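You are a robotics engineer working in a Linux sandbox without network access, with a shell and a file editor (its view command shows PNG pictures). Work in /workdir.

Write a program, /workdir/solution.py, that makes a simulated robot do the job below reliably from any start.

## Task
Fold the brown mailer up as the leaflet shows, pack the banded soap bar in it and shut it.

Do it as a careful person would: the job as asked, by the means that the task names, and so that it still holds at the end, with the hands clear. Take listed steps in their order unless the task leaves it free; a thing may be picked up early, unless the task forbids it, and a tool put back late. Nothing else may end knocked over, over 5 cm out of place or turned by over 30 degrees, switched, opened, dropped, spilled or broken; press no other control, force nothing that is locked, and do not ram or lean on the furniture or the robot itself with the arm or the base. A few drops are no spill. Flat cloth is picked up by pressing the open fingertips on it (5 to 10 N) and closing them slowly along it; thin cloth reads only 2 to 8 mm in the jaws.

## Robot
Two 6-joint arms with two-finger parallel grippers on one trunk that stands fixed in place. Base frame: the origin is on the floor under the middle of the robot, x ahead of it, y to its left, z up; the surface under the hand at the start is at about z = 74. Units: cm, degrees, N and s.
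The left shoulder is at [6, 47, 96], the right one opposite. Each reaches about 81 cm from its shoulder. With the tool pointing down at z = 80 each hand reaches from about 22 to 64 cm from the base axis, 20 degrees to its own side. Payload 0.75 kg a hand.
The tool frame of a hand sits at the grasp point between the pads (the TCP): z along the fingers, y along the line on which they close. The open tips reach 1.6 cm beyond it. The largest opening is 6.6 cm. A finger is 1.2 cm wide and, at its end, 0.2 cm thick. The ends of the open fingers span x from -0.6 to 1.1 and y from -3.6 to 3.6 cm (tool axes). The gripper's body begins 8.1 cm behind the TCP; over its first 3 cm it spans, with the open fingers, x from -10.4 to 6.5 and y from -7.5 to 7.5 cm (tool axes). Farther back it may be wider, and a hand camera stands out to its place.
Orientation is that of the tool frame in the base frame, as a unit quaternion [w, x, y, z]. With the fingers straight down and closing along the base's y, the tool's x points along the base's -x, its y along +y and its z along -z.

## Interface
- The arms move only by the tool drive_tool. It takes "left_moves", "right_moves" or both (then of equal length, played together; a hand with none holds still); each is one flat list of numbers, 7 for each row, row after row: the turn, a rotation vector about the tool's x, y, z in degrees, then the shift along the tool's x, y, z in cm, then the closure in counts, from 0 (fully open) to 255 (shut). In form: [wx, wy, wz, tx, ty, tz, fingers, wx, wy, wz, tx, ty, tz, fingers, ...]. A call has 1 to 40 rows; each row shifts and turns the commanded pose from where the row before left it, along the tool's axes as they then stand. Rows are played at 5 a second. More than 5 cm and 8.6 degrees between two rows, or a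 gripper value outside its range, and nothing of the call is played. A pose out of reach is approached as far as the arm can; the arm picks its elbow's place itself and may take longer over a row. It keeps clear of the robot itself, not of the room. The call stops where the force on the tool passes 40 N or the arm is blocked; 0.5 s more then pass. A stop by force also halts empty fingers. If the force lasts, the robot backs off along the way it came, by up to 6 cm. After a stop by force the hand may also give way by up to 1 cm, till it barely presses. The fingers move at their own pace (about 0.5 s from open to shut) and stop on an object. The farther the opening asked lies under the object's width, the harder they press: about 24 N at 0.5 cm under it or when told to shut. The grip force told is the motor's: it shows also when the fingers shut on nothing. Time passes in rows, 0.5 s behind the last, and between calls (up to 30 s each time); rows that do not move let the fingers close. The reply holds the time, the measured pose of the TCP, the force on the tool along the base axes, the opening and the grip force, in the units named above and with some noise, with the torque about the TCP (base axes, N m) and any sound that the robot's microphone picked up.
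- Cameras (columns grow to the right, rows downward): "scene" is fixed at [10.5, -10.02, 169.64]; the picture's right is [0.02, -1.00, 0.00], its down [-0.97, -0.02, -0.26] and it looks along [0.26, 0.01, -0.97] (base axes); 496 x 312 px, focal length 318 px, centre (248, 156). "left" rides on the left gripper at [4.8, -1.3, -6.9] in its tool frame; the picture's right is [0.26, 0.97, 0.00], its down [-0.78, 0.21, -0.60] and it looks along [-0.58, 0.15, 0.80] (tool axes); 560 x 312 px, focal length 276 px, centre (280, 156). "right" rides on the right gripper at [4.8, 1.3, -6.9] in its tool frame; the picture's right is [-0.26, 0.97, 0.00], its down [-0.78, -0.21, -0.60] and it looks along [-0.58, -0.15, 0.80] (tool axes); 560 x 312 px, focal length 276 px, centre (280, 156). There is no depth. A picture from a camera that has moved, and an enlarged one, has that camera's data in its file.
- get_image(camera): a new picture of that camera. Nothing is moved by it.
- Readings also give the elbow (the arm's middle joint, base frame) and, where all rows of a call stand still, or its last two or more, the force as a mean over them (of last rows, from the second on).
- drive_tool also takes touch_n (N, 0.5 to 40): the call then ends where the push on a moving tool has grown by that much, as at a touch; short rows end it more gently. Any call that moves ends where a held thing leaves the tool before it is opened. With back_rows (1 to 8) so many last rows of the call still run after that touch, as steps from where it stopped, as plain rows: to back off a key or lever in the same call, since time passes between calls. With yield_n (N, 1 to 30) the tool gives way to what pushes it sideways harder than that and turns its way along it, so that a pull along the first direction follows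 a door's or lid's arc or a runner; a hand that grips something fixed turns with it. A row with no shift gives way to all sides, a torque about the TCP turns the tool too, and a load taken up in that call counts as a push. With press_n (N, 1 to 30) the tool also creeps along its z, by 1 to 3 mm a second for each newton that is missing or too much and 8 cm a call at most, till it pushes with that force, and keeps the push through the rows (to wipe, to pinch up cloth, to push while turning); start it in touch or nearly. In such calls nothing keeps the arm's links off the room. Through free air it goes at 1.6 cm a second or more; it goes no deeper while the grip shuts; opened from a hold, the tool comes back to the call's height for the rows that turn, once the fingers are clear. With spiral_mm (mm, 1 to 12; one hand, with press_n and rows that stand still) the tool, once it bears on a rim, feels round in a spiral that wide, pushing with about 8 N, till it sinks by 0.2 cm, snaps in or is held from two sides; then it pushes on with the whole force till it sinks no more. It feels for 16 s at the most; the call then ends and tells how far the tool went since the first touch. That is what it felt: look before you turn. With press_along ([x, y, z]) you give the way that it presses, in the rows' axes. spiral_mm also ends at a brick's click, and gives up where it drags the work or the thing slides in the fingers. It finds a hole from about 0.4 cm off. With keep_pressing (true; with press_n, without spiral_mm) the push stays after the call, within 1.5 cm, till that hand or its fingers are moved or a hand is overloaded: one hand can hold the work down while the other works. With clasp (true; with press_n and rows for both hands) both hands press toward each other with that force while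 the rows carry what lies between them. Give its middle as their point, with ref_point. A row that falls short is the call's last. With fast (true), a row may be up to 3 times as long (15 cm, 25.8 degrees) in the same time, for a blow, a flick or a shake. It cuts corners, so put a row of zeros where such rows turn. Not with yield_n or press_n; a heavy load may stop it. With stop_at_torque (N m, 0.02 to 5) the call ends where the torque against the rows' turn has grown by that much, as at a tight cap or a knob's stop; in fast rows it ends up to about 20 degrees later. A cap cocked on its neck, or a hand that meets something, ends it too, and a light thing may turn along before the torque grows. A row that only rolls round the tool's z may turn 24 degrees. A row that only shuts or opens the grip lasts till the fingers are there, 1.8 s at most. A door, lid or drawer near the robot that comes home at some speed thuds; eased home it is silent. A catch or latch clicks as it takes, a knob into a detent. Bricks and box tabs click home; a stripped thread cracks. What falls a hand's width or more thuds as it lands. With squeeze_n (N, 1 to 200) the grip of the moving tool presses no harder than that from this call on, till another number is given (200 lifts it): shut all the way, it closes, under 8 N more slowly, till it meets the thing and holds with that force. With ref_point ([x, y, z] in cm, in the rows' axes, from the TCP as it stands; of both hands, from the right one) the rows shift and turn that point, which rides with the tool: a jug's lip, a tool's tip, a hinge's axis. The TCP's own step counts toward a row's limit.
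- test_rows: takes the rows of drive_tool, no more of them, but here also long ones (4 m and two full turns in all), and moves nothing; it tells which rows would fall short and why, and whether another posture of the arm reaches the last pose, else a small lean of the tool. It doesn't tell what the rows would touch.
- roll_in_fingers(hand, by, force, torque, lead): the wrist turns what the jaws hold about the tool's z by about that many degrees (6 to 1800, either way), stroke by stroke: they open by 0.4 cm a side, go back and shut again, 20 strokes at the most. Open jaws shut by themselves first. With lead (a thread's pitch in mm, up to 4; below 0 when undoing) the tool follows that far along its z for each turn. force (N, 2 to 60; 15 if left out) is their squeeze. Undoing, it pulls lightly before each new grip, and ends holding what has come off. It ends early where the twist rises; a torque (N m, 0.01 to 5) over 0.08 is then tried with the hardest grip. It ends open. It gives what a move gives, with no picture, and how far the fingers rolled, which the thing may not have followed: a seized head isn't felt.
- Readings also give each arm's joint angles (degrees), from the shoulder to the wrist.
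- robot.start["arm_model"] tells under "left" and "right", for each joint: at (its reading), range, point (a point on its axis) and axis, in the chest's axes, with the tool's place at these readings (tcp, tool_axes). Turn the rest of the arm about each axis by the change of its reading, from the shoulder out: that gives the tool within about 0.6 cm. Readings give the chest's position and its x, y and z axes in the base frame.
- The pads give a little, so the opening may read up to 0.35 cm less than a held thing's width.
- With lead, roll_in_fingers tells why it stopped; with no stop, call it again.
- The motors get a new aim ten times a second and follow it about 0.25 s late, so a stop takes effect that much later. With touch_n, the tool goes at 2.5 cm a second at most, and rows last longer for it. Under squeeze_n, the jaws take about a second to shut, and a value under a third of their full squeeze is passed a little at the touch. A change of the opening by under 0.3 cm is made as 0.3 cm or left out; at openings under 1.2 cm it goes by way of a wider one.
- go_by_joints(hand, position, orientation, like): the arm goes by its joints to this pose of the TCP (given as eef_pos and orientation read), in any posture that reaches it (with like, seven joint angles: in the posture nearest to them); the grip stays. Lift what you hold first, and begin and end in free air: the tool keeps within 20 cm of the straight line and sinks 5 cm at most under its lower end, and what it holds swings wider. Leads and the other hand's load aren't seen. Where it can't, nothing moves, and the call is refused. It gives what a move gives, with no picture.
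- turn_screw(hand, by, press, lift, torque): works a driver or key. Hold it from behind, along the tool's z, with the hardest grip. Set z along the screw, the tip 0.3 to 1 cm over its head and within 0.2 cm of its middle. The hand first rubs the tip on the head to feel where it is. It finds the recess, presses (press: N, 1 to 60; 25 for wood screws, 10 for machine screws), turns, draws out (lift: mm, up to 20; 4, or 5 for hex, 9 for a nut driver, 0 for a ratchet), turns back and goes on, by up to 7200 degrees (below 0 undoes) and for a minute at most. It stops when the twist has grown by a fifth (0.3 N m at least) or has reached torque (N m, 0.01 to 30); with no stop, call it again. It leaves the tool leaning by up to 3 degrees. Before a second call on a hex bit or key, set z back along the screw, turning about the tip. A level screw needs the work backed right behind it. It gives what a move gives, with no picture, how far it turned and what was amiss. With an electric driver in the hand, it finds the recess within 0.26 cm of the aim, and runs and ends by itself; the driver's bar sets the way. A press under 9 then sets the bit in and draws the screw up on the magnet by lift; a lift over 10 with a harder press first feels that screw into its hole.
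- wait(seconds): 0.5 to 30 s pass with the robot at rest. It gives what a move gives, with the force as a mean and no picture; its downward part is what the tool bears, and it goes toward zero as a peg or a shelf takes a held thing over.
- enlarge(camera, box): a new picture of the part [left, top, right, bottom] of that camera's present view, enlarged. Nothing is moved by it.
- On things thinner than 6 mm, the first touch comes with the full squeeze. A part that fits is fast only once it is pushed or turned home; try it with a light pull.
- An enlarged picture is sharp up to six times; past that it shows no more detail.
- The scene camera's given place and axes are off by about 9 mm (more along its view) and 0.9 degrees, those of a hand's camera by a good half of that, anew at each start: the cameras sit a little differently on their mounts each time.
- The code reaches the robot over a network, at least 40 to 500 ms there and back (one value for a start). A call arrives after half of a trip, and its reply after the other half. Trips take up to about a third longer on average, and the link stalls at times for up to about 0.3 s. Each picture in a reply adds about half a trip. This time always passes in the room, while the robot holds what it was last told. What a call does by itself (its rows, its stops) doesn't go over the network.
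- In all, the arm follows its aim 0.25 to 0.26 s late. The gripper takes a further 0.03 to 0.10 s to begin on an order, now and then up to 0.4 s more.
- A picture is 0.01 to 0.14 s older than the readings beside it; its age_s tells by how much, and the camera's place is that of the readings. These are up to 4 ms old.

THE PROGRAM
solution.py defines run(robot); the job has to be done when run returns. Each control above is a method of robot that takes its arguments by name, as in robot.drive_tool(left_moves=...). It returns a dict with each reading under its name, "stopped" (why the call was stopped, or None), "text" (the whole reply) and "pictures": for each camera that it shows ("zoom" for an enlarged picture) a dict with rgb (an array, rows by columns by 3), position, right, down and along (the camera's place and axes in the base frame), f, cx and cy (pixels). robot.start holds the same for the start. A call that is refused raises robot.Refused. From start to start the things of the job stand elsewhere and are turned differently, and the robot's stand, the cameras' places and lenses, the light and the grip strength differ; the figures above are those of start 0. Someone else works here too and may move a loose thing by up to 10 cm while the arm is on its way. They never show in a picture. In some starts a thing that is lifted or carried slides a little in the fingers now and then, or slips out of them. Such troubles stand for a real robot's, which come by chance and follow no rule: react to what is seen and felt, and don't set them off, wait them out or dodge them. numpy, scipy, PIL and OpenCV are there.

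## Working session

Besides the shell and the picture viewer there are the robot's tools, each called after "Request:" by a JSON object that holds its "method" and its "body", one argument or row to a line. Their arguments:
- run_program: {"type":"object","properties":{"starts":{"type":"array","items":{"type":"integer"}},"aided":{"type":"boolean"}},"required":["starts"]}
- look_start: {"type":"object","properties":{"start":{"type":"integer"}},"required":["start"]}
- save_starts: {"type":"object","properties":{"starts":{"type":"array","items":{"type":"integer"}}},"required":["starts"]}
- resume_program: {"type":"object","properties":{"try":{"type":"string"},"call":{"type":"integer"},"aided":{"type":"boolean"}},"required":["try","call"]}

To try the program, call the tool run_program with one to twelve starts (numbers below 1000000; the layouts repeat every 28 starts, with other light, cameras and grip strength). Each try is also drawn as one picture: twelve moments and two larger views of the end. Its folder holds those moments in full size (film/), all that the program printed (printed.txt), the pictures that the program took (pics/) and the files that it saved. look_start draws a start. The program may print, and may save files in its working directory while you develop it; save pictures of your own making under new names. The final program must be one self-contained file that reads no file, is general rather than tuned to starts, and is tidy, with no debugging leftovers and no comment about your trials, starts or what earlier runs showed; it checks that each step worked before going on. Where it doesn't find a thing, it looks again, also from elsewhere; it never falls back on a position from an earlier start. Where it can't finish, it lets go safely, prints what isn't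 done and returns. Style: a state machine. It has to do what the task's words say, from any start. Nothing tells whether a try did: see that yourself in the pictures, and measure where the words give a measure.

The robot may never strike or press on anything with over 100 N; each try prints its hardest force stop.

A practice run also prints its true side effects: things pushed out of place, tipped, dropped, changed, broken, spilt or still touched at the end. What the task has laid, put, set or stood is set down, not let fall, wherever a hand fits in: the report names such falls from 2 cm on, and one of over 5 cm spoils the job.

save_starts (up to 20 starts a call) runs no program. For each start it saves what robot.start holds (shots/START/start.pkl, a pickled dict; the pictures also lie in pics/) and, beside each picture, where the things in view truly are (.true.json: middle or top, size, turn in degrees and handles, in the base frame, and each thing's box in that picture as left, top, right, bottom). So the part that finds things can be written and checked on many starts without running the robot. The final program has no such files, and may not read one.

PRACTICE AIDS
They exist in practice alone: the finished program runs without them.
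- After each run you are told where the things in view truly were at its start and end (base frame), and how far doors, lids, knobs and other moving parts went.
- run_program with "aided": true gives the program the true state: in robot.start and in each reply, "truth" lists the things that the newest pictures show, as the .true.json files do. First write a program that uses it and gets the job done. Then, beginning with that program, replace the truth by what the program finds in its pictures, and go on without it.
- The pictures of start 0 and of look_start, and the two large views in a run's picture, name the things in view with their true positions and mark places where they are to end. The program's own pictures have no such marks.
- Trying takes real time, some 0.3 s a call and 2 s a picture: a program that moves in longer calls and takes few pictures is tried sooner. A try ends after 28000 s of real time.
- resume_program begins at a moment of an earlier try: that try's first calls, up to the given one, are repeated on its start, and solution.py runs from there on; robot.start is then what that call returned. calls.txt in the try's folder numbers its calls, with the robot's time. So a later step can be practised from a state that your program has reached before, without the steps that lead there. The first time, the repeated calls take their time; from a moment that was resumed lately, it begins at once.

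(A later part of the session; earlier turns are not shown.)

```bash
cd /workdir && wc -l dev/*.py && cat dev/task.py | head -n 430
```

```text
    16 dev/an1.py
    26 dev/an2.py
    42 dev/an3.py
    29 dev/an4.py
    22 dev/an5.py
   107 dev/box.py
    51 dev/coll.py
   401 dev/core.py
    86 dev/dbg.py
    10 dev/e1.py
    28 dev/e10.py
    16 dev/e11.py
    19 dev/e2.py
    12 dev/e3.py
    32 dev/e4.py
    28 dev/e5.py
    21 dev/e6.py
    28 dev/e7.py
    29 dev/e8.py
    20 dev/e9.py
    44 dev/earscan.py
     7 dev/exp.py
    33 dev/kin.py
   112 dev/lib0.py
    14 dev/lk.py
    42 dev/reachscan.py
    24 dev/scan.py
   346 dev/see.py
   835 dev/task.py
   594 dev/task_v1.py
    71 dev/vis0.py
  3145 total


# ---------------------------------------------------------------- handling the mailer

OTHER = {"left": "right", "right": "left"}


class Work:
    """Hands, eyes and mailer, and the moves that all steps share."""

    def __init__(self, robot):
        self.robot, self.hands = robot, Hands(robot)
        self.eyes, self.box = Eyes(robot, self.hands), None
        self.views, self.loose, self.taken = [], False, None

    def on(self, panel, folds, spot, R, grip=None, **more):
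        """Aim at a spot of the blank, with these creases folded so far."""
        return Aim(self.box.point(*spot, panel, folds), R, grip, **more)

    def held(self, name, tilt, bearing, roll):
        """Axes of a hand whose fingers lean by `tilt` toward the lid (bearing 0) or the mailer's far side (90)."""
        return rz(self.box.yaw) @ slanted(name, tilt, bearing, roll)

    def poke(self, panel, folds, spot, R, force=0.0, gap=0.0, finger=0, face=1):
        """Aim that puts a fingertip on the outside (face 1) or inside (-1) of a panel."""
        inward = face * self.box.frame(panel, folds)[0][:, 2]
        corner = np.clip(4 * R.T @ inward, -1, 1) * (0.6, 0.2, 0)
        return self.on(panel, folds, (*spot, CARD * (face < 0)), R, closure(gap), at=finger_tip(finger, gap) + corner, push=force * inward)

    def park(self, stance=WATCH):
        self.hands.travel({name: self.eyes.stance(name, stance, vec(35, 7 * s, TABLE), 35.5) for name, s in SIDE.items()})

    def look(self, *parts):
        """Take the hands away and find the mailer again, these parts newly folded."""
        for stance, reach, swing in ((LOW if self.box.folds["lid"] > 80 else WATCH, 12, 24), ((15, 40, 40), 16, 60), ((5, 90, 90), 16, 180)):
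            self.park(stance)
            self.views = self.eyes.views(self.box)
            box, fit = track(self.box, self.views, parts, reach, swing)
            self.seen(box, fit, parts)  #DEV
            if fit > 0.65:
                self.box, self.loose = box, True
                return
        raise Lost("the mailer is not seen standing on the table")

    def confirm(self):
        """Before the first touch after a look: is the mailer still where it was seen?"""
        if self.loose:
            box, fit = track(self.box, self.eyes.views(self.box), reach=11, swing=12)
            self.say("   confirm", box.place - self.box.place, round(fit, 2))  #DEV
            if fit > 0.5 and (np.abs(box.place - self.box.place) > (1.0, 1.0, 4.0)).any():
                raise Trouble("the mailer has been moved")
            self.loose = False

    def approach(self, aims, back=6.0, near=1.0, side=0.0):
        """Bring hands from afar to just short of their aims, along the fingers."""
        self.hands.travel({name: aim.but(side - back * aim.R[:, 2] + 2 * UP) for name, aim in aims.items()})
        self.hands.move({name: aim.but(-near * aim.R[:, 2]) for name, aim in aims.items()}, step=1.5)
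        self.hands.settle(*aims)
        self.confirm()

    def withdraw(self, *names, back=6.0, up=2.0):
        ways = {}
        for name in names:
            aim = self.hands[name].aim.but(push=(0, 0, 0))
            ways[name] = [aim.but(-0.6 * aim.R[:, 2]), aim.but(-back * aim.R[:, 2] + up * UP)]
        self.hands.move(ways, step=1.5)

    def let_go(self, name, gap=3.0, back=5.0):
        aim = self.hands[name].aim.but(push=(0, 0, 0))
        self.hands.move({name: [aim, aim.but(grip=closure(gap))]}, free=False, dwell=2)
        self.withdraw(name, back=back)

    def hold(self, name, aim, force=20.0, side=0.0):
        """Hold the mailer down with shut fingertips."""
        self.approach({name: aim}, side=side)
        self.hands.move({name: [aim, aim.but(push=(0, 0, -force))]}, step=0.5, free=False)

    def hold_floor(self, name, x, y, R):
        """With the lid up, the hand comes from the front, so that it nudges the lid back and does not land on its edge."""
        self.hold(name, Aim(self.box.point(x, y, CARD), R, SHUT), side=self.box.way(-3.2 * (self.box.folds["back"] > 80), 0, 0))

    def hold_left_wall(self):
        """Hold the tray down with both fingers laid across its left wall; lightly, or their tips would sink into it."""
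        R = self.held("left", 71, 90, 90)
        self.hold("left", Aim(self.box.point(-1.0, 8.45, 5.85), R, closure(5.2), at=TIP - (0.6 * np.sign(R[2, 0]), 0, 0)), 12)

    def leave_left_wall(self):
        aim = self.hands["left"].aim.but(push=(0, 0, 0))
        self.hands.move({"left": [aim, aim.but(0.5 * UP), aim.but(self.box.way(0, 6, 3))]}, step=1.5)

    def together(self, name, way, step=1.0, brace=0.85):
        """Move a hand that works on the mailer, while the hand that holds it down pushes back."""
        holder = self.hands[OTHER[name]].aim
        braced = [holder.but(push=holder.push * UP - brace * aim.push * (1, 1, 0)) for aim in way]
        self.hands.move({name: way, OTHER[name]: braced}, step=step, free=False)

    def shut_on_card(self, name, aim):
        self.hands.move({name: aim}, step=0.8, free=False, dwell=3)
        if not 0.05 < self.hands[name].gap < 0.6:
            raise Trouble(f"the {name} hand did not get hold of the card")

    def pinch_front(self, name, y, slant=0.0, camera=1, depth=3.0):
        """Take the standing front wall by its faces at `y`, the hand slanting out to its own side."""
        box, upright = self.box, {"front": 89}
        axes = box.frame("front", upright)[0]
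        R = tool_axes(axes @ vec(cos(slant), -SIDE[name] * sin(slant), 0), axes @ vec(0, camera * SIDE[name], 0))
        pinch = self.on("front", upright, (depth - 10.6, y, CARD / 2), R, SHUT)
        self.approach({name: pinch.but(box.way(-3.5 * cos(box.folds["front"]), 0, 0), grip=closure(4.5))}, near=0.0)
        self.shut_on_card(name, pinch)
        return pinch

    def tip_up(self, name, pinch, pivots, angle):
        """Tip the mailer about two of its corners; gives the way back."""
        first, second = (self.box.point(*corner, 0) for corner in pivots)
        way = []
        for share in np.linspace(0, 1, 4):
            swing = turn(unit(second - first) * angle * share)
            way.append(pinch.but(point=first + swing @ (pinch.point - first) + 0.4 * share * UP, R=swing @ pinch.R))
        self.hands.move({name: way}, step=0.6, free=False, dwell=2)
        return way[::-1]

    def drag(self, place):
        """Press a fingertip of each hand on the flat blank and draw it to a place."""
        box, hands = self.box, self.hands
        halfway = vec(*place[:2], box.yaw + 0.3 * (place[2] - box.yaw))
        spots, axes = {}, {}
        for name, s in SIDE.items():
            spots[name] = min(((x, 10.5 * s, CARD) for x in (-3.5, 0, 3.5, 7.5)), key=lambda spot: abs(box.point(*spot)[0] - 35))
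            leans = [slanted(name, tilt, 80, 0) for tilt in (12, 22, 32, 42)]
            beyond = box.point(*spots[name]) + (1.5, -1.5 * s, 2)
            axes[name] = next((R for R in leans if hands[name].reaches(Aim(beyond, R))), leans[-1])

        def aims(where, force=0.0):
            return {name: Aim(Mailer(*where).point(*spots[name]), axes[name], SHUT, push=-force * UP) for name in HANDS}
        self.approach(aims(box.place))
        hands.move(aims(box.place), step=0.5, free=False)
        way = [aims(where, 9) for where in [*np.linspace(box.place, halfway, 4), *np.linspace(halfway, place, 4)[1:]]]
        hands.move({name: [both[name] for both in way] for name in HANDS}, step=0.6, free=False, dwell=2)
        lead = dict.fromkeys(HANDS, np.zeros(3))
        for _ in range(4):
            short = {name: (aim.point - hands[name].where()) * (1, 1, 0) for name, aim in way[-1].items()}
            if max(map(np.linalg.norm, short.values())) < 0.3:
                break
            lead = {name: lead[name] + short[name] for name in HANDS}
            hands.move({name: aim.but(lead[name]) for name, aim in way[-1].items()}, step=0.6, free=False, dwell=2)
        hands.move(way[-1], free=False)
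        self.box = Mailer(*place, box.folds)
        self.withdraw(*HANDS)

    def slide(self, name, place):
        """Slide the mailer over the table with the hand that holds it."""
        aim, box = self.hands[name].aim, self.box
        way = []
        for x, y, yaw in np.linspace(box.place, place, 5):
            R = rz(yaw - box.yaw)
            way.append(aim.but(point=vec(x, y, TABLE) + R @ (aim.point - box.centre), R=R @ aim.R))
        self.hands.move({name: way}, step=0.8, free=False)
        self.box = Mailer(*place, box.folds)

    def site(self, place):
        """A working place, shifted sideways with the free part of the work top."""
        return place + vec(0, np.interp(self.eyes.edge - EDGE, (-7, 0, 5), (-5.6, 0, 2)), 0)

    def bring_to(self, place):
        """Move the mailer to where both hands can work on it, unless it is there."""
        overhung = self.box.folds["tuck"] > 30 and self.box.folds["lid"] > -15
        for slack in (1.0, 1.0, 1.5, 2.0):
            if (np.abs(self.box.place - place) < (slack + overhung) * vec(1.0, 1.6, 4.0)).all():
                return
            if self.box.folds["front"] < 45:
                self.drag(place)
            elif overhung:
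                self.hold_left_wall()
                self.slide("left", place)
                self.leave_left_wall()
            else:
                name = "left" if self.box.centre[1] > -5 else "right"
                self.pinch_front(name, 3.0 * SIDE[name], 26, -1, 1.5 if self.box.locked("right outer") else 3.0)    # above the soap
                self.slide(name, place)
                self.let_go(name, back=8)
            self.look("front", "back")
        raise Trouble("the mailer does not stay where it is put")

    def set_back(self):
        """Put the soap bar down where it was taken, if it is still in the hand."""
        taken, self.taken = self.taken, None
        if taken and self.hands["right"].gap > 2:
            height = max(self.hands["right"].where(TIP)[2] - taken.point[2], 0)
            self.hands.travel({"right": taken.but(height * UP)})
            self.hands.move({"right": taken}, step=1.0, free=False)

    def back_off(self):
        """After a step that went wrong: open both hands and draw them out along their fingers."""
        hands, waiting = self.hands, list(HANDS)
        for step in (hands.slacken, self.set_back):
            with suppress(Trouble):
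                step()
        for name in HANDS * 2:
            with suppress(Trouble):
                if name in waiting:
                    hands.move({name: hands[name].aim.but(grip=closure(hands[name].gap + 3))}, free=False, dwell=3, squeeze_n=200)
                    if hands[name].where(TIP)[2] < TABLE + 21:
                        self.withdraw(name, back=7, up=3)
                    waiting.remove(name)
        with suppress(Trouble):
            self.park()
        hands.agree()


# ---------------------------------------------------------------- the steps

# Where the mailer lies (x, y, heading) while the walls go up, for the right side wall, and for packing
FOLDING, TURNED, PACKING = vec(35.4, 1.0, 10.0), vec(35.5, 2.5, -12.0), vec(32.3, -2.0, 0.0)
# How the hand is held while it turns an ear: (ear's angle, lean, bearing, roll)
EAR_HANDS = {
    "left back ear": ((-20, 42, 105, -120), (20, 42, 92, -135), (90, 46, 90, -180), (138, 50, 88, -192)),
    "right back ear": ((-20, 46, 80, 60), (90, 46, 75, 60), (140, 48, 70, 62)),
    "left front ear": ((-20, 14, 100, -180), (138, 18, 100, -180)),
    "right front ear": ((-20, 14, 50, -80), (90, 15, 75, -90), (140, 20, 95, -90)),
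}
# Where and how the other hand holds the floor down meanwhile: (x, y, lean, bearing, roll)
EAR_HOLDS = {"left": (-0.8, 3.6, 15, 75, -180), "right": (-1.0, -2.5, 20, 52, -90)}
# Folds from which on an ear counts as folded in, and a wing as turned far enough to be crimped
EAR_IN, WING_TURNED = {"front": 45, "back": 65}, 38


def spring_back(peak):
    """The angle that a crease keeps after it was folded so far."""
    return 0.62 * peak - 5.5 * np.sign(peak)


class Job(Work):
    """The leaflet's steps. Card springs back, so each crease is folded well past where it is to stay."""

    def survey(self):
        """Find the flat blank, and learn from it where the hands and cameras truly are."""
        eyes, hands = self.eyes, self.hands
        aside = {name: Aim((32, 2 + 30 * s, 94), DOWN, OPEN) for name, s in SIDE.items()}

        def blank(view, guess=Mailer(35, -4, 0), swing=180):
            return follow(search(guess, [view], 21, swing, 1.5), [view])[0]
        hands.travel(aside)
        view = eyes.scene_view(vec(38, -5, TABLE), 32)
        box = before = blank(view)
        if not locate_camera(view, box):
            self.park()
            box = blank(eyes.hand_view("left"))
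            hands.travel(aside)
            before = blank(eyes.scene_view(box.point(5, 0, 0), 23), box, 12)
        sightings = {}
        for name in HANDS:
            sightings[name] = eyes.sightings(name, box)
            hands.travel({name: aside[name]})
            view = eyes.scene_view(box.point(5, 0, 0), 23)
            again = blank(view, before, 36)
            self.say("   survey", box.place, before.place, again.place, len(sightings[name]))  #DEV
            if len(sightings[name]) < 7:
                raise Trouble("the flat blank was not seen well enough")
            if np.linalg.norm(again.centre - before.centre) > 1.0:
                raise Trouble("the blank has been moved")
        box = eyes.calibrate(box, sightings)
        self.say("   calibrated", box.place, [len(sightings[name]) for name in HANDS])  #DEV
        if locate_camera(view, box):
            eyes.scene.pose = view.pose
        self.box = box
        self.anchor()  #DEV
        self.park()
        eyes.edge = table_edge(eyes.views(box))
        self.say("   edge", eyes.edge)  #DEV

    # -- front and back walls

    def pad(self, along, camera):
        """Axes of an open hand whose outer pad faces the front wall's edge, and which finger that is."""
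        out = self.box.way(-1, 0, 0)
        edge = cross(out, UP) * camera
        R = turn(4 * cross(UP, out)) @ tool_axes(-UP * cos(along) - edge * sin(along), edge)
        return R, int(np.sign(R[:, 1] @ out))

    def lift_front(self):
        """Seat a pad on the table against the front wall's edge, and lift the edge by friction."""
        box, top, push = self.box, 44, 8.0
        (R, finger), y = self.pad(0, -1), 2.3 if box.centre[1] < -1.5 else -2.3

        def aim(angle, off=0.0, force=0.0, up=0.0):
            axes = box.frame("front", {"front": angle})[0]
            return self.on("front", {"front": angle}, (-10.6 - off, y, 0), R, closure(5.0), at=finger_tip(finger, 5.0),
                           push=force * axes[:, 0] + up * axes[:, 2])
        self.hold_behind_front(2.1, y)
        self.approach({"right": aim(0, 0.5)})
        seat = [aim(0, 0.5), aim(0, 0.5, 0, -7), aim(0, 0, 0, -7), aim(0, 0, 3, -7), aim(0, 0, 6, -7), aim(0, 0, 6, -13), aim(0, 0, push, -13)]
        self.together("right", seat, step=0.4, brace=1.0)
        lift = [aim(a, 0, np.interp(a, (25, 42), (push, 7)), 4.5) for a in np.linspace(2, top, 8)]
        self.together("right", [aim(0, 0, push)] + lift, step=0.5, brace=1.0)
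        self.note("pried", "right", "left")  #DEV
        self.together("right", [aim(top, 0, 4), aim(top), aim(top, 1.5)])
        box.folds["front"] = 30
        self.withdraw(*HANDS)

    def sweep_front(self, begin):
        """Push the lifted front wall over, with a pad behind its edge, and let it spring back."""
        box, hands = self.box, self.hands
        (R, finger), overlap = self.pad(15, -1), 1.1

        def aim(angle, off=0.0, load=0.0):
            gap, axes = np.interp(angle, (30, 100), (5.0, 2.5)), box.frame("front", {"front": angle})[0]
            result = self.on("front", {"front": angle}, (-10.6 + (angle > 90) * overlap, -4.5, 0), R, closure(gap), at=finger_tip(finger, gap))
            result.point += box.way(-off, 0, 0) - (angle <= 90) * overlap * UP
            result.point[2] = max(result.point[2], TABLE + 0.35)
            result.push = load * (5 * axes[:, 2] + np.interp(angle, (20, 50), (6.0, 1.5)) * axes[:, 0])
            return result
        clear = aim(begin, 1.5)
        if np.linalg.norm(hands["right"].where() - clear.point) > 8:
            hands.travel({"right": clear.but((overlap + 3) * UP)})
        hands.move({"right": [clear.but((overlap + 1) * UP), clear]}, step=1.5)
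        self.together("right", [aim(begin), aim(begin + 1, 0, 1)] + [aim(a, 0, 1) for a in np.linspace(begin + 8, 143, 9)], step=1.5)
        self.robot.wait(seconds=3)
        self.note("swept", "right")  #DEV
        self.together("right", [aim(a) for a in np.linspace(138, 76, 5)] + [aim(76, 1.5), aim(76, 1.5).but((overlap + 2) * UP)], step=2.5)
        box.folds["front"] = 76

    def hold_behind_front(self, x, y):
        self.hold("left", Aim(self.box.point(x, y, CARD), self.box.axes(lean(-25, -26), (-0.55, -0.83, 0)), SHUT), 22)

    def fold_front(self):
        self.hold_behind_front(3.4, -1.0 + 2.0 * (self.box.centre[1] < -1.5))
        self.sweep_front(min(self.box.folds["front"] - 2, 60))
        self.withdraw(*HANDS)

    def hold_right_flap(self):
        self.hold_floor("right", -2, -13.9, self.held("right", 35, 90, 0))

    def raise_back(self):
        """Tip the blank by its front wall, slip a finger under the lid and lift the back wall with it."""
        box, hands = self.box, self.hands

        def fork(angle, load=0.0):
            folds = {"back": min(angle, 140), "lid": min(angle / 3, 10) * load + max(angle - 140, 0)}
            R = rz(np.interp(angle, (12, 27, 100), (19, 10, -20))) @ self.held("left", 54, 90, np.interp(angle, (12, 27), (28, 18)))
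            edge = np.interp(angle, (50, 90), (1, 0))
            return self.on("tuck", folds, (22.8, 5 + 2.3 * edge, 0), R, OPEN, at=finger_tip(1) + vec(0.7 * (1 - edge), 0, -2.5 * edge),
                           push=load * 1.6 * box.frame("lid", folds)[0][:, 2])
        flat, begin = box.folds["back"] < 10, max(box.folds["back"] - 4, 8.2)
        under = fork(begin)
        hands.travel({"left": under.but(box.way(0, 4.5, 5))})
        hands.move({"left": under.but(box.way(0, 4.5, 0))})
        hands.settle("left")
        if flat:
            lower = self.tip_up("right", self.pinch_front("right", 5.5, 16), ((4.6, -20.4), (24.5, -7.0)), 10)
            hands.move({"left": under}, step=1.5)
            hands.move({"right": lower}, step=0.8, free=False)
            self.let_go("right")
            self.hold_floor("right", -1.0, 1.0, box.axes(lean(5, 12), (0, -1, 0)))
            self.together("left", [fork(a, 1) for a in np.linspace(10, 62, 6)], step=1.5)
            self.together("left", [fork(a) for a in np.linspace(55, 26, 4)], step=2.5)
            self.withdraw("right", back=7)
            self.note("half", "left")  #DEV
        self.hold_right_flap()
        if not flat:
            hands.move({"left": under}, step=1.5)
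        self.together("left", [fork(a, 1) for a in np.linspace(32 if flat else begin + 6, 80, 5)], step=1.5)
        self.together("left", [fork(a, 1) for a in np.linspace(90, 143, 6)], step=1.5)
        self.robot.wait(seconds=3)
        self.note("143", "left")  #DEV
        self.together("left", [fork(a) for a in np.linspace(135, 70, 6)], step=2.5)
        box.folds.update(back=77, lid=4)
        self.withdraw(*HANDS)

    def crease_back(self):
        """Lay the back wall over and press it down, so that it stays upright."""
        box, hands = self.box, self.hands
        self.hold_right_flap()

        def aim(angle, x, force=0.0, bend=2.0):
            R = self.held("left", np.interp(angle, (95, 136), (42, 16)), np.interp(angle, (95, 136), (99, 110)), 0)
            return self.poke("back" if x < 10.65 else "lid", {"back": angle, "lid": bend}, (x, 1.5), R, force)
        behind = aim(min(box.folds["back"] - 14, 62), 21.5)
        hands.travel({"left": [behind.but(box.way(0, 14, 5)), behind.but(4 * UP)]})
        hands.move({"left": behind})
        over = [aim(a, 21.5, 1.5, 6) for a in np.linspace(80, 136, 6)]
        self.together("left", over + [aim(138, 17, 2, 6), aim(139, 13, 3, 4), aim(140, 9.5, 5)], step=1.5)
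        press = aim(151, 9.5, 10.5)
        self.together("left", [press.but(push=press.push * (0.6, 0.6, 1.1))], step=0.5)
        self.robot.wait(seconds=10)
        self.note("pressed", "left")  #DEV
        way = [aim(140, 9.5), aim(136, 13), aim(132, 17), aim(128, 21.5)] + [aim(a, 21.5) for a in np.linspace(115, 75, 4)]
        self.together("left", way, step=2.5)
        hands.move({"left": way[-1].but(box.way(1, 0, 6))})
        box.folds.update({"back": 88, "left back ear": -20, "right back ear": -20})
        self.withdraw("right")

    # -- ears and side walls

    def fold_ear(self, name, panel):
        table = np.array(EAR_HANDS[panel], float)
        spot = (7.4 if "back" in panel else -7.4, 12.1 * SIDE[name])

        def aim(angle, force=0.0):
            R = self.held(name, *(np.interp(angle, table[:, 0], table[:, i]) for i in (1, 2, 3)))
            return self.poke(panel, {panel: angle}, spot, R, force)
        begin = min(self.box.folds[panel], 0)
        clear = 1.8 if "back" in panel else -0.8 - 4 * cos(self.box.folds["front"])    # the wall leans out over the ear
        self.approach({name: aim(begin - 19).but(self.box.way(clear, 0, 0))}, near=0.0)
        self.together(name, [aim(a, 1.8) for a in np.linspace(begin, 142, 12)], step=0.8)
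        self.robot.wait(seconds=3)
        self.note(panel, name)  #DEV
        self.together(name, [aim(a) for a in np.linspace(128, 60, 5)], step=1.5)
        self.box.folds[panel] = 82
        self.withdraw(name)

    def fold_ears(self, name):
        box, other = self.box, OTHER[name]
        x, y, *stance = EAR_HOLDS[other]
        self.hold_floor(other, x, y, self.held(other, *stance))
        back, front = f"{name} back ear", f"{name} front ear"
        if box.folds[back] < EAR_IN["back"]:
            self.fold_ear(name, back)
        if box.folds[front] < EAR_IN["front"]:
            self.hands.travel({name: Aim(box.point(-3, 20 * SIDE[name], 14), self.held(name, *EAR_HANDS[front][0][1:]))})
            self.fold_ear(name, front)
        self.withdraw(other)

    def right_back_wall(self, name):
        """Push the lid from behind till it is upright: short of that the ear stands too high, past it the wing is in the way."""
        box, hands, s = self.box, self.hands, SIDE[name]
        R = self.held(name, 45, 100, 0)

        def aim(angle, force=0.0):
            return self.poke("lid", {"back": angle, "lid": 2}, (19.5, 5 * s), R, force)
        hands.travel({name: aim(60).but(box.way(0, 11 * s, 2))})
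```

```bash
cd /workdir && tail -n +431 dev/task.py
```

```text
        hands.move({name: aim(60)})
        self.together(name, [aim(78, 1), aim(90, 1)], step=1.2)
        self.together(name, [aim(75)], step=1.2)
        hands.move({name: aim(72).but(box.way(0, 11 * s, 2))})
        self.note("left it", name)  #DEV
        box.folds["back"] = 87

    def hold_front(self, name):
        """Keep the front wall upright and the mailer down; gives the aim of the pinch."""
        pinch = self.pinch_front(name, 3.0 * SIDE[name], 26, -1)
        self.hands.move({name: pinch.but(push=(0, 0, -14))}, free=False)
        return pinch

    def raise_side(self, name):
        """Tip the mailer, slip a finger under the side flap and lift the outer wall."""
        box, hands, other, s = self.box, self.hands, OTHER[name], SIDE[name]

        def fork(angle, load=0.0):
            bend = min(angle / 4, 12) * load
            folds, R = side_folds(name, angle, bend, bend), self.held(name, np.interp(angle, (20, 90), (55, 42)), 95, 0)
            finger, edge = int(np.sign(R[:, 1] @ box.way(0, s, 0))), np.interp(angle, (25, 50), (1, 0))
            return self.on(f"{name} inner", folds, (-1, s * (18.4 + 2 * edge), 0), R, OPEN, at=finger_tip(finger) - 2.5 * edge * UP,
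                           push=load * 1.8 * box.frame(f"{name} inner", folds)[0][:, 2])
        pinch, under = self.pinch_front(other, -3.0 * s, 26, -1), fork(25)
        hands.travel({name: under.but(box.way(0, 3.5 * s, 6))})
        hands.move({name: under.but(box.way(0, 3.5 * s, 0))})
        hands.settle(name)
        pivot = 8.97 if box.folds[f"{other} outer"] > 45 else 20.4
        rise = 6.6 - box.point(0, 20.4 * s, 0, f"{name} inner")[2] + TABLE
        lower = self.tip_up(other, pinch, ((-4.6 * s, -pivot * s), (4.6 * s, -pivot * s)), np.degrees(max(rise, 0) / (20.4 + pivot)))
        hands.move({name: under}, step=1.5)
        self.note("under", name, other)  #DEV
        hands.move({other: lower + [pinch.but(push=(0, 0, -20))]}, step=0.8, free=False)
        self.together(name, [fork(a, 1) for a in np.linspace(25, 93, 7)], step=1.2)
        self.robot.wait(seconds=2)
        self.note("raised", name)  #DEV
        self.together(name, [fork(a) for a in np.linspace(85, 42, 4)], step=2.5)
        box.folds.update(side_folds(name, 50, 5, 3))
        self.withdraw(name, back=5, up=0)
        self.let_go(other, back=8)

    def roll_side(self, name):
        """Push the inner wall over the ears with one finger, till the open jaws stand astride the whole wall."""
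        box, hands, s = self.box, self.hands, SIDE[name]

        def axes(tilt):
            early = np.interp(tilt, (12, 18), (0, 1))
            R = box.axes(lean(8 - 7 * early, -s * tilt), (1, 0.2 * s * early, 0))
            return R, int(np.sign(R[:, 1] @ box.way(0, s, 0)))

        def inner(angle, curl, tilt, force, y=19.2):
            (R, finger), x = axes(tilt), np.interp(curl, (80, 135), (-3.0, -1.1))    # at first the camera has to pass in front of the lid
            return self.poke(f"{name} inner", side_folds(name, angle, curl / 2, curl / 2), (x, y * s), R, force, FULL_GAP, -finger)

        def outer(angle, x, y, tilt, gap):
            R, finger = axes(tilt)
            return self.poke(f"{name} outer", {f"{name} outer": angle}, (x, y * s), R, 2, gap, finger)
        raised, curled = min(box.folds[f"{name} outer"], 65), box.folds[f"{name} top"] + box.folds[f"{name} inner"]
        if curled < 75:
            y = np.interp(curled, (35, 60), (19.2, 17.6))
            way = [inner(raised, curled, 20, 1, y), inner((raised + 88) / 2, curled + 5, 20, 1.5, y), inner(88, curled + 15, 18, 2, y)]
            later = (96, 35, 14), (95, 55, 10), (92, 80, 6), (91, 100, 3), (90, 120, 0), (90, 140, 0)
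            way += [inner(angle, curl, tilt, 3) for angle, curl, tilt in later if curl > curled + 15]
        else:                                                                        # it was rolled before, and has sprung open
            way = [outer(angle, -3.0, 13.9, 22, FULL_GAP) for angle in np.linspace(raised, 91, 4)]
            way += [outer(91, -3.0, 13.9, 22, 4.4), outer(91, -2.0, 13.0, 0, 4.2), outer(90, -1.1, 11.4, 0, 3.0)]
        behind = way[0].but(box.way(0, 3.0 * s, 0) + 0.5 * UP, push=(0, 0, 0))
        hands.travel({name: behind.but(box.way(0, 2 * s, 6))})
        hands.move({name: behind})
        self.together(name, way, step=0.8)
        self.note("rolled", name)  #DEV

    def latch_side(self, name):
        """Squeeze the wall flat, lifting the tab over the floor, then draw the tab down till it clicks into its slot."""
        box, hands, arm = self.box, self.hands, self.hands[name]
        squeeze = Aim(box.point(-1.1, 8.5 * SIDE[name], 2.6), box.axes(lean(8, 0), (1, 0, 0)), SHUT)
        hands.clicks = 0
        for _ in range(4):
            hands.move({name: squeeze.but(-0.4 * UP, grip=closure(2.0))}, step=0.4, free=False, squeeze_n=200)
            hands.move({name: squeeze}, free=False, dwell=5)
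            self.note("squeezed", name)  #DEV
            if arm.gap < 0.55:
                raise Trouble(f"the {name} wall is not between the fingers")
            if arm.gap > 1.1:
                hands.move({name: squeeze.but(0.3 * UP, push=5 * UP)}, step=0.3, free=False, dwell=3)
                hands.move({name: squeeze}, step=0.3, free=False)
                self.note("lifted", name)  #DEV
            hands.move({name: squeeze}, free=False, dwell=3, squeeze_n=11)
            for depth in (0.8, 1.4):
                if arm.gap < 1.3 and not hands.clicks:
                    hands.move({name: squeeze.but(-depth * UP, push=-12 * depth * UP)}, step=0.3, free=False, dwell=2)
            hands.move({name: Aim(arm.where(TIP), squeeze.R, SHUT)}, free=False, squeeze_n=200)
            self.note("latched", name)  #DEV
            if hands.clicks:
                box.folds.update(locked_folds(name))
                return
        raise Trouble(f"the {name} tab did not click")

    def fold_side(self, name):
        box, other = self.box, OTHER[name]
        self.hold_front(other)
        if not box.locked(f"{other} outer"):
            self.right_back_wall(name)
        self.roll_side(name)
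        self.latch_side(name)
        self.let_go(other, back=8)
        if name == "left":
            self.slide(name, self.site(TURNED))
        self.let_go(name, gap=4.0, back=8)

    # -- packing

    def open_lid(self):
        """Push the lid back, so that it stays out of the way."""
        box, hands, peak = self.box, self.hands, -80

        def aim(angle, force=0.0):
            R = self.held("right", np.interp(-angle, (0, 60), (55, 45)), 5, 0)
            return self.poke("lid", {"lid": angle}, (19.6, -3.5), R, force, face=-1)
        pinch = self.pinch_front("left", 3.0, 26, -1)
        if (np.abs(box.place - self.site(PACKING)) > (0.5, 0.5, 2.0)).any():
            self.slide("left", self.site(PACKING))
            box, pinch = self.box, hands["left"].aim
        hands.move({"left": pinch.but(push=(0, 0, -14))}, free=False)
        before = aim(20)
        hands.travel({"right": before.but(-8 * before.R[:, 2])})
        hands.move({"right": before})
        self.together("right", [aim(a, 1.5) for a in np.linspace(0, peak, 7)], step=1.2)
        self.robot.wait(seconds=3)
        self.note("opened", "right")  #DEV
        self.together("right", [aim(a) for a in np.linspace(peak + 10, -15, 4)], step=2.5)
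        box.folds["lid"] = spring_back(peak)
        self.withdraw("right")
        self.let_go("left", back=8)

    def sight_soap(self):
        """Find the soap bar from afar, then look at it closely from above."""
        hands, eyes = self.hands, self.eyes
        soap = find_soap([eyes.scene_view(vec(38, -18, TABLE), 26)]) or find_soap(self.views[:1])
        places = [soap.centre] if soap else []
        for target in places + [vec(x, y, TABLE) for x, y in ((32, -27), (46, -27), (46, -15), (28, -15))]:
            for _ in range(3):
                hands.travel({"right": eyes.stance("right", (8, 45, 0), target + 2 * UP, 27)})
                soap = find_soap([eyes.hand_view("right")])
                self.say("   soap", soap, self.soap())  #DEV
                if not soap:
                    break
                if soap.miss < 0.25 and np.linalg.norm(soap.centre - target) < 3:
                    return soap
                target = soap.centre
        raise Trouble("the soap bar is not in sight")

    def take_soap(self, soap):
        hands = self.hands
        take = Aim(soap.centre + 1.1 * UP, rz(soap.yaw) @ DOWN, closure(soap.size[1] + 1.1))
        hands.travel({"right": take.but(11 * UP)})
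        hands.move({"right": take.but((soap.size[2] + 0.2) * UP)}, step=1.5)
        hands.settle("right")
        if not soap_in_place(soap, self.eyes.hand_view("right")):
            raise Trouble("the soap bar has been moved")
        hands.move({"right": take}, step=0.8)
        self.taken = take.but(grip=SHUT)
        hands.move({"right": self.taken}, free=False, dwell=6, squeeze_n=14)
        self.carry_soap(soap, [self.taken.but(1.5 * UP)], step=0.8)

    def carry_soap(self, soap, way, **options):
        self.hands.move({"right": way}, **options)
        self.say("   gap", self.hands["right"].gap)  #DEV
        if abs(self.hands["right"].gap - soap.size[1]) > 0.5:
            raise Trouble("the soap bar is not between the fingers")

    def pack_soap(self):
        """Carry the soap bar low to the tray, lift it over the side wall and set it down on the floor."""
        box, hands = self.box, self.hands
        soap = self.sight_soap()
        self.take_soap(soap)
        put = Aim(box.point(0, 0, CARD + 1.1), rz(box.yaw + 90) @ DOWN, SHUT)
        beside = put.but(box.way(-1, -21, 1.3))
        self.carry_soap(soap, [beside.but(R=self.taken.R), beside])
        self.loose = True
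        self.confirm()
        self.carry_soap(soap, [put.but(box.way(-1, -17.5, 3)), put.but(box.way(-1, -16, 7.2)), put.but(box.way(-1, -5, 7.2)), put.but(6.8 * UP)], step=1.5)
        hands.settle("right")
        self.carry_soap(soap, [put.but(0.8 * UP)], step=1.0)
        hands.move({"right": put.but(push=(0, 0, -4))}, step=0.3, free=False)
        self.note("down", "right")  #DEV
        self.taken = None
        hands.move({"right": put.but(grip=closure(5.7))}, free=False, dwell=3, squeeze_n=200)
        hands.move({"right": [put.but(6.5 * UP, grip=None), put.but(box.way(-1, -22, 9), grip=None)]}, step=1.5)

    # -- the lid

    def flap_grip(self, name, panel, angle, grip=SHUT):
        """Aim of a hand that holds the tuck flap or a wing by its faces."""
        s, folds = SIDE[name], {panel: angle}
        spot, slant, camera = ((23.0, 3.8 * s), 60, 1) if panel == "tuck" else ((14.8, 9.7 * s), 63, -1)
        axes = self.box.frame(panel, folds)[0]
        R = tool_axes(axes @ vec(-cos(slant), -s * sin(slant), 0), axes @ vec(camera, 0, 0))
        return self.on(panel, folds, (*spot, CARD / 2), R, grip)

    def take_flap(self, name, panel):
        angle = self.box.folds[panel]
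        self.approach({name: self.flap_grip(name, panel, angle, closure(5.0))}, near=0.0)
        self.shut_on_card(name, self.flap_grip(name, panel, angle))

    def twist(self, name, panel, peak):
        """Turn a held flap about its crease, and ease it back."""
        box, hands, rest = self.box, self.hands, spring_back(peak) - 2
        hands.move({name: [self.flap_grip(name, panel, a) for a in np.linspace(box.folds[panel], peak, 12)]}, step=1.2, free=False)
        self.robot.wait(seconds=3)
        self.note("twisted", name)  #DEV
        hands.move({name: [self.flap_grip(name, panel, a) for a in np.linspace(peak, rest, 5)]}, step=2.0, free=False)
        box.folds[panel] = rest

    def crimp(self, name):
        """Push a half-folded wing over with one finger, squeeze it onto the lid and let it spring back."""
        box, hands, s, panel = self.box, self.hands, SIDE[name], f"{name} wing"
        lid, lever = box.frame("lid")[0], 3.1
        R = tool_axes(lid @ vec(-sin(18), -s * cos(18), 0), -lid[:, 0])
        finger = int(np.sign(R[:, 1] @ lid[:, 2]))

        def aim(angle, force=0.0):
            gap = lever * sin(max(angle, 90)) + np.interp(angle, (95, 115), (1.5, 0.5))
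            return self.poke(panel, {panel: angle}, (15.2, s * (7.72 + lever)), R, 0, gap, finger).but(push=-force * s * lid[:, 1])

        def jaws(gap):
            return self.on("lid", {}, (15.2, s * (7.72 - lever), gap / 2), R, closure(gap))
        begin = min(box.folds[panel], 60)
        self.approach({name: aim(begin - 25)}, back=2.5, near=0.0)
        hands.move({name: [aim(a, 4) for a in np.linspace(begin, 130, 7)]}, step=0.8, free=False)
        hands.move({name: [aim(150, 2), jaws(1.1)]}, step=0.8, free=False)
        self.robot.wait(seconds=3)
        self.note("crimped", name)  #DEV
        hands.move({name: [jaws(4.5), jaws(FULL_GAP).but(-0.5 * lid[:, 2])]}, step=0.5, free=False)
        box.folds[panel] = 94
        self.withdraw(name, back=7, up=0)

    def fold_tuck(self):
        """The tuck flap stays short of square, so that it springs against the front wall and keeps the lid shut."""
        self.take_flap("left", "left wing")
        self.take_flap("right", "tuck")
        self.twist("right", "tuck", 120)
        self.let_go("right")
        self.let_go("left")

    def turn_wings(self):
        for name in HANDS:
            self.take_flap(name, f"{name} wing")
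        for name in HANDS:
            if self.box.folds[f"{name} wing"] < WING_TURNED:
                self.twist(name, f"{name} wing", 100)
        for name in HANDS:
            self.let_go(name)

    def fold_wing(self, name):
        other = OTHER[name]
        self.take_flap(other, f"{other} wing")
        self.crimp(name)
        self.let_go(other, back=7)

    def lower_lid(self):
        """Push the lid over from behind, so that it comes to rest leaning forward."""
        box, hands = self.box, self.hands

        def aim(lid, force=0.0):
            R = self.held("right", np.interp(lid, (-40, 50), (55, 40)), np.interp(lid, (-40, 50), (108, 100)), 0)
            return self.poke("lid", {"lid": lid}, (18.8, -2.5), R, force)
        self.hold_left_wall()
        begin = box.folds["lid"]
        hands.travel({"right": aim(begin - 14).but(box.way(0, -11, 1))})
        hands.move({"right": aim(begin - 14)}, step=1.5)
        hands.move({"right": [aim(a, 1.2) for a in np.linspace(begin, 60, 9)]}, step=1.2, free=False)
        self.robot.wait(seconds=2)
        self.note("lowered", "right", "left")  #DEV
        hands.move({"right": [aim(a) for a in (45, 30, 12)]}, step=1.5, free=False)
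        box.folds["lid"] = 24
        hands.move({"right": aim(12).but(6 * UP)})
        self.leave_left_wall()

    def astride(self, lid, tuck=None, front=3.2, force=0.0, drive=0.0, tilt=0.0):
        """Aim of the right hand with one fingertip on the lid and the other on the tuck flap, or open if `tuck` is None."""
        box, folds = self.box, {"lid": lid, "tuck": tuck or 180 - lid}
        rear, sideways = box.point(17.9, 1.5, 0, "lid", folds), box.way(0, 1, 0)
        across = rear - box.point(20.6 + front, 1.5, 0, "tuck", folds) if tuck else FULL_GAP * box.way(cos(tilt), 0, sin(tilt))
        gap, R = np.linalg.norm(across), tool_axes(cos(20) * cross(sideways, unit(across)) + sin(20) * sideways, -sideways)
        return Aim(rear, R, closure(gap), at=finger_tip(int(np.sign(R[:, 1] @ across)), gap) - (0.5, 0, 0),
                   push=force * box.frame("lid", folds)[0][:, 2] + box.way(drive, 0, 0))

    def shut_lid(self):
        """Pinch the tuck flap in while the lid comes down, till it is behind the front wall; then press the lid home."""
        box, hands = self.box, self.hands
        self.hold_left_wall()
        lid, tuck = min(box.folds["lid"] + 5, 42), box.folds["tuck"]
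        self.approach({"right": self.astride(lid, tuck)}, back=3.0)
        hands.move({"right": [self.astride(lid, tuck), self.astride(42, tuck + 6, force=2)]}, step=0.5, free=False)
        way = np.linspace((44, tuck + 14, 1.0), (54, 113, 3.4), 5)
        hands.move({"right": [self.astride(a, t, force=2, drive=drive) for a, t, drive in way]}, step=0.5, free=False, dwell=2)
        self.note("tucked", "right")  #DEV
        way = (58, 3.2), (63, 3.0), (68, 2.5), (72, 2.0)
        hands.move({"right": [self.astride(a, 113, front, force=2, drive=3) for a, front in way]}, step=0.5, free=False)
        hands.move({"right": self.astride(74, force=3)}, step=0.5, free=False)
        self.note("74", "right", "left")  #DEV
        hands.move({"right": [self.astride(80, force=4), self.astride(90, force=5, tilt=-5), self.astride(90, force=9, tilt=-5)]}, step=0.5, free=False)
        self.leave_left_wall()
        hands.move({"right": self.astride(90, force=16, tilt=-5)}, free=False)
        self.robot.wait(seconds=3)
        self.note("pressed", "right")  #DEV
        box.folds.update(lid=91, tuck=88)
        self.withdraw("right")
        self.robot.wait(seconds=5)


# ---------------------------------------------------------------- the state machine

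State = namedtuple("State", "task place act parts done needs", defaults=[()])
TRIES = 7


def folded(**ranges):
    """Test that these panels' folds lie within their ranges."""
    return lambda job: all(low <= job.box.folds[panel.replace("_", " ")] <= high for panel, (low, high) in ranges.items())


def ears_state(side):
    ears = {f"{side} {wall} ear": (least, 130) for wall, least in EAR_IN.items()}
    return State(f"fold the {side} ears in", FOLDING, lambda job: job.fold_ears(side), ["front", "back", *ears], folded(**ears))


def side_states(side, place):
    def raised(job):
        outer, top, inner = (job.box.folds[panel] for panel in side_folds(side, *LOCKED))
        return outer + 0.3 * (top + inner) > 30
    return [State(f"raise the {side} wall", place, lambda job: job.raise_side(side), [side, "front"], raised, [f"fold the {side} ears in"]),
            State(f"roll the {side} wall in", place, lambda job: job.fold_side(side), [side, "front", "back"],
                  lambda job: job.box.locked(f"{side} outer"), [f"raise the {side} wall"])]


def wing_state(side):
    return State(f"fold the {side} wing", PACKING, lambda job: job.fold_wing(side), ["lid", f"{side} wing"],
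                 folded(**{f"{side} wing": (82, 120)}), ["turn the wings in"])


STATES = {state.task: state for state in (
    State("find the flat mailer", None, Job.survey, [], lambda job: True),
    State("lift the front wall", FOLDING, Job.lift_front, ["front"], folded(front=(17, 110))),
    State("fold the front wall up", FOLDING, Job.fold_front, ["front"], folded(front=(62, 110)), ["lift the front wall"]),
    State("raise the back wall", FOLDING, Job.raise_back, ["front", "back", "lid"], folded(back=(60, 110))),
    State("crease the back wall", FOLDING, Job.crease_back, ["back", "lid", "left back ear", "right back ear"],
          folded(back=(78, 110)), ["raise the back wall"]),
    ears_state("left"),
    ears_state("right"),
    *side_states("left", FOLDING),
    *side_states("right", TURNED),
    State("open the lid wide", None, Job.open_lid, ["lid"], folded(lid=(-60, -33))),
    State("pack the soap bar", PACKING, Job.pack_soap, ["lid"], lambda job: soap_inside(job.box, job.views)),
    State("fold the tuck flap", PACKING, Job.fold_tuck, ["lid", "tuck"], folded(tuck=(52, 90))),
    State("turn the wings in", PACKING, Job.turn_wings, ["lid", "left wing", "right wing"],
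          folded(left_wing=(WING_TURNED, 120), right_wing=(WING_TURNED, 120))),
    wing_state("right"),
    wing_state("left"),
    State("bring the lid forward", PACKING, Job.lower_lid, ["lid"], folded(lid=(10, 120))),
    State("shut the lid", PACKING, Job.shut_lid, ["lid", "tuck"], folded(lid=(85, 120)), ["bring the lid forward"]),
)}


def attempt(job, state):
    """One go at a state: put the mailer in place, act, look; tells whether the state's work is seen done."""
    try:
        if state.place is not None:
            job.bring_to(job.site(state.place))
        state.act(job)
        job.look(*state.parts)
    except (Trouble, job.robot.Refused) as trouble:
        print(f"{state.task}: {trouble}")
        job.say("TROUBLE", state.task, trouble)  #DEV
        job.note("trouble", force=True)  #DEV
        job.back_off()
        if not job.box:
            return False
        job.look(*state.parts)
    return state.done(job)


def work_through(job, agenda):
    """Take the states in turn. One that fails is tried again, after those before it whose work has come undone."""
    tries = Counter()
    while agenda and tries[agenda[0]] < TRIES:
        state = STATES[agenda[0]]
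        job.begin(state.task, tries[state.task])  #DEV
        tries[state.task] += 1
        if attempt(job, state):
            del agenda[0]
        else:
            agenda[:0] = [task for task in state.needs if not STATES[task].done(job)]


def run(robot):
    job, agenda = Job(robot), list(STATES)
    try:
        work_through(job, agenda)
    except (Lost, Trouble, robot.Refused) as trouble:
        print(trouble)
        with suppress(Trouble, robot.Refused):
            job.back_off()
    print("not done: " + ", ".join(agenda) if agenda else "the soap bar is packed and the mailer is shut")
```

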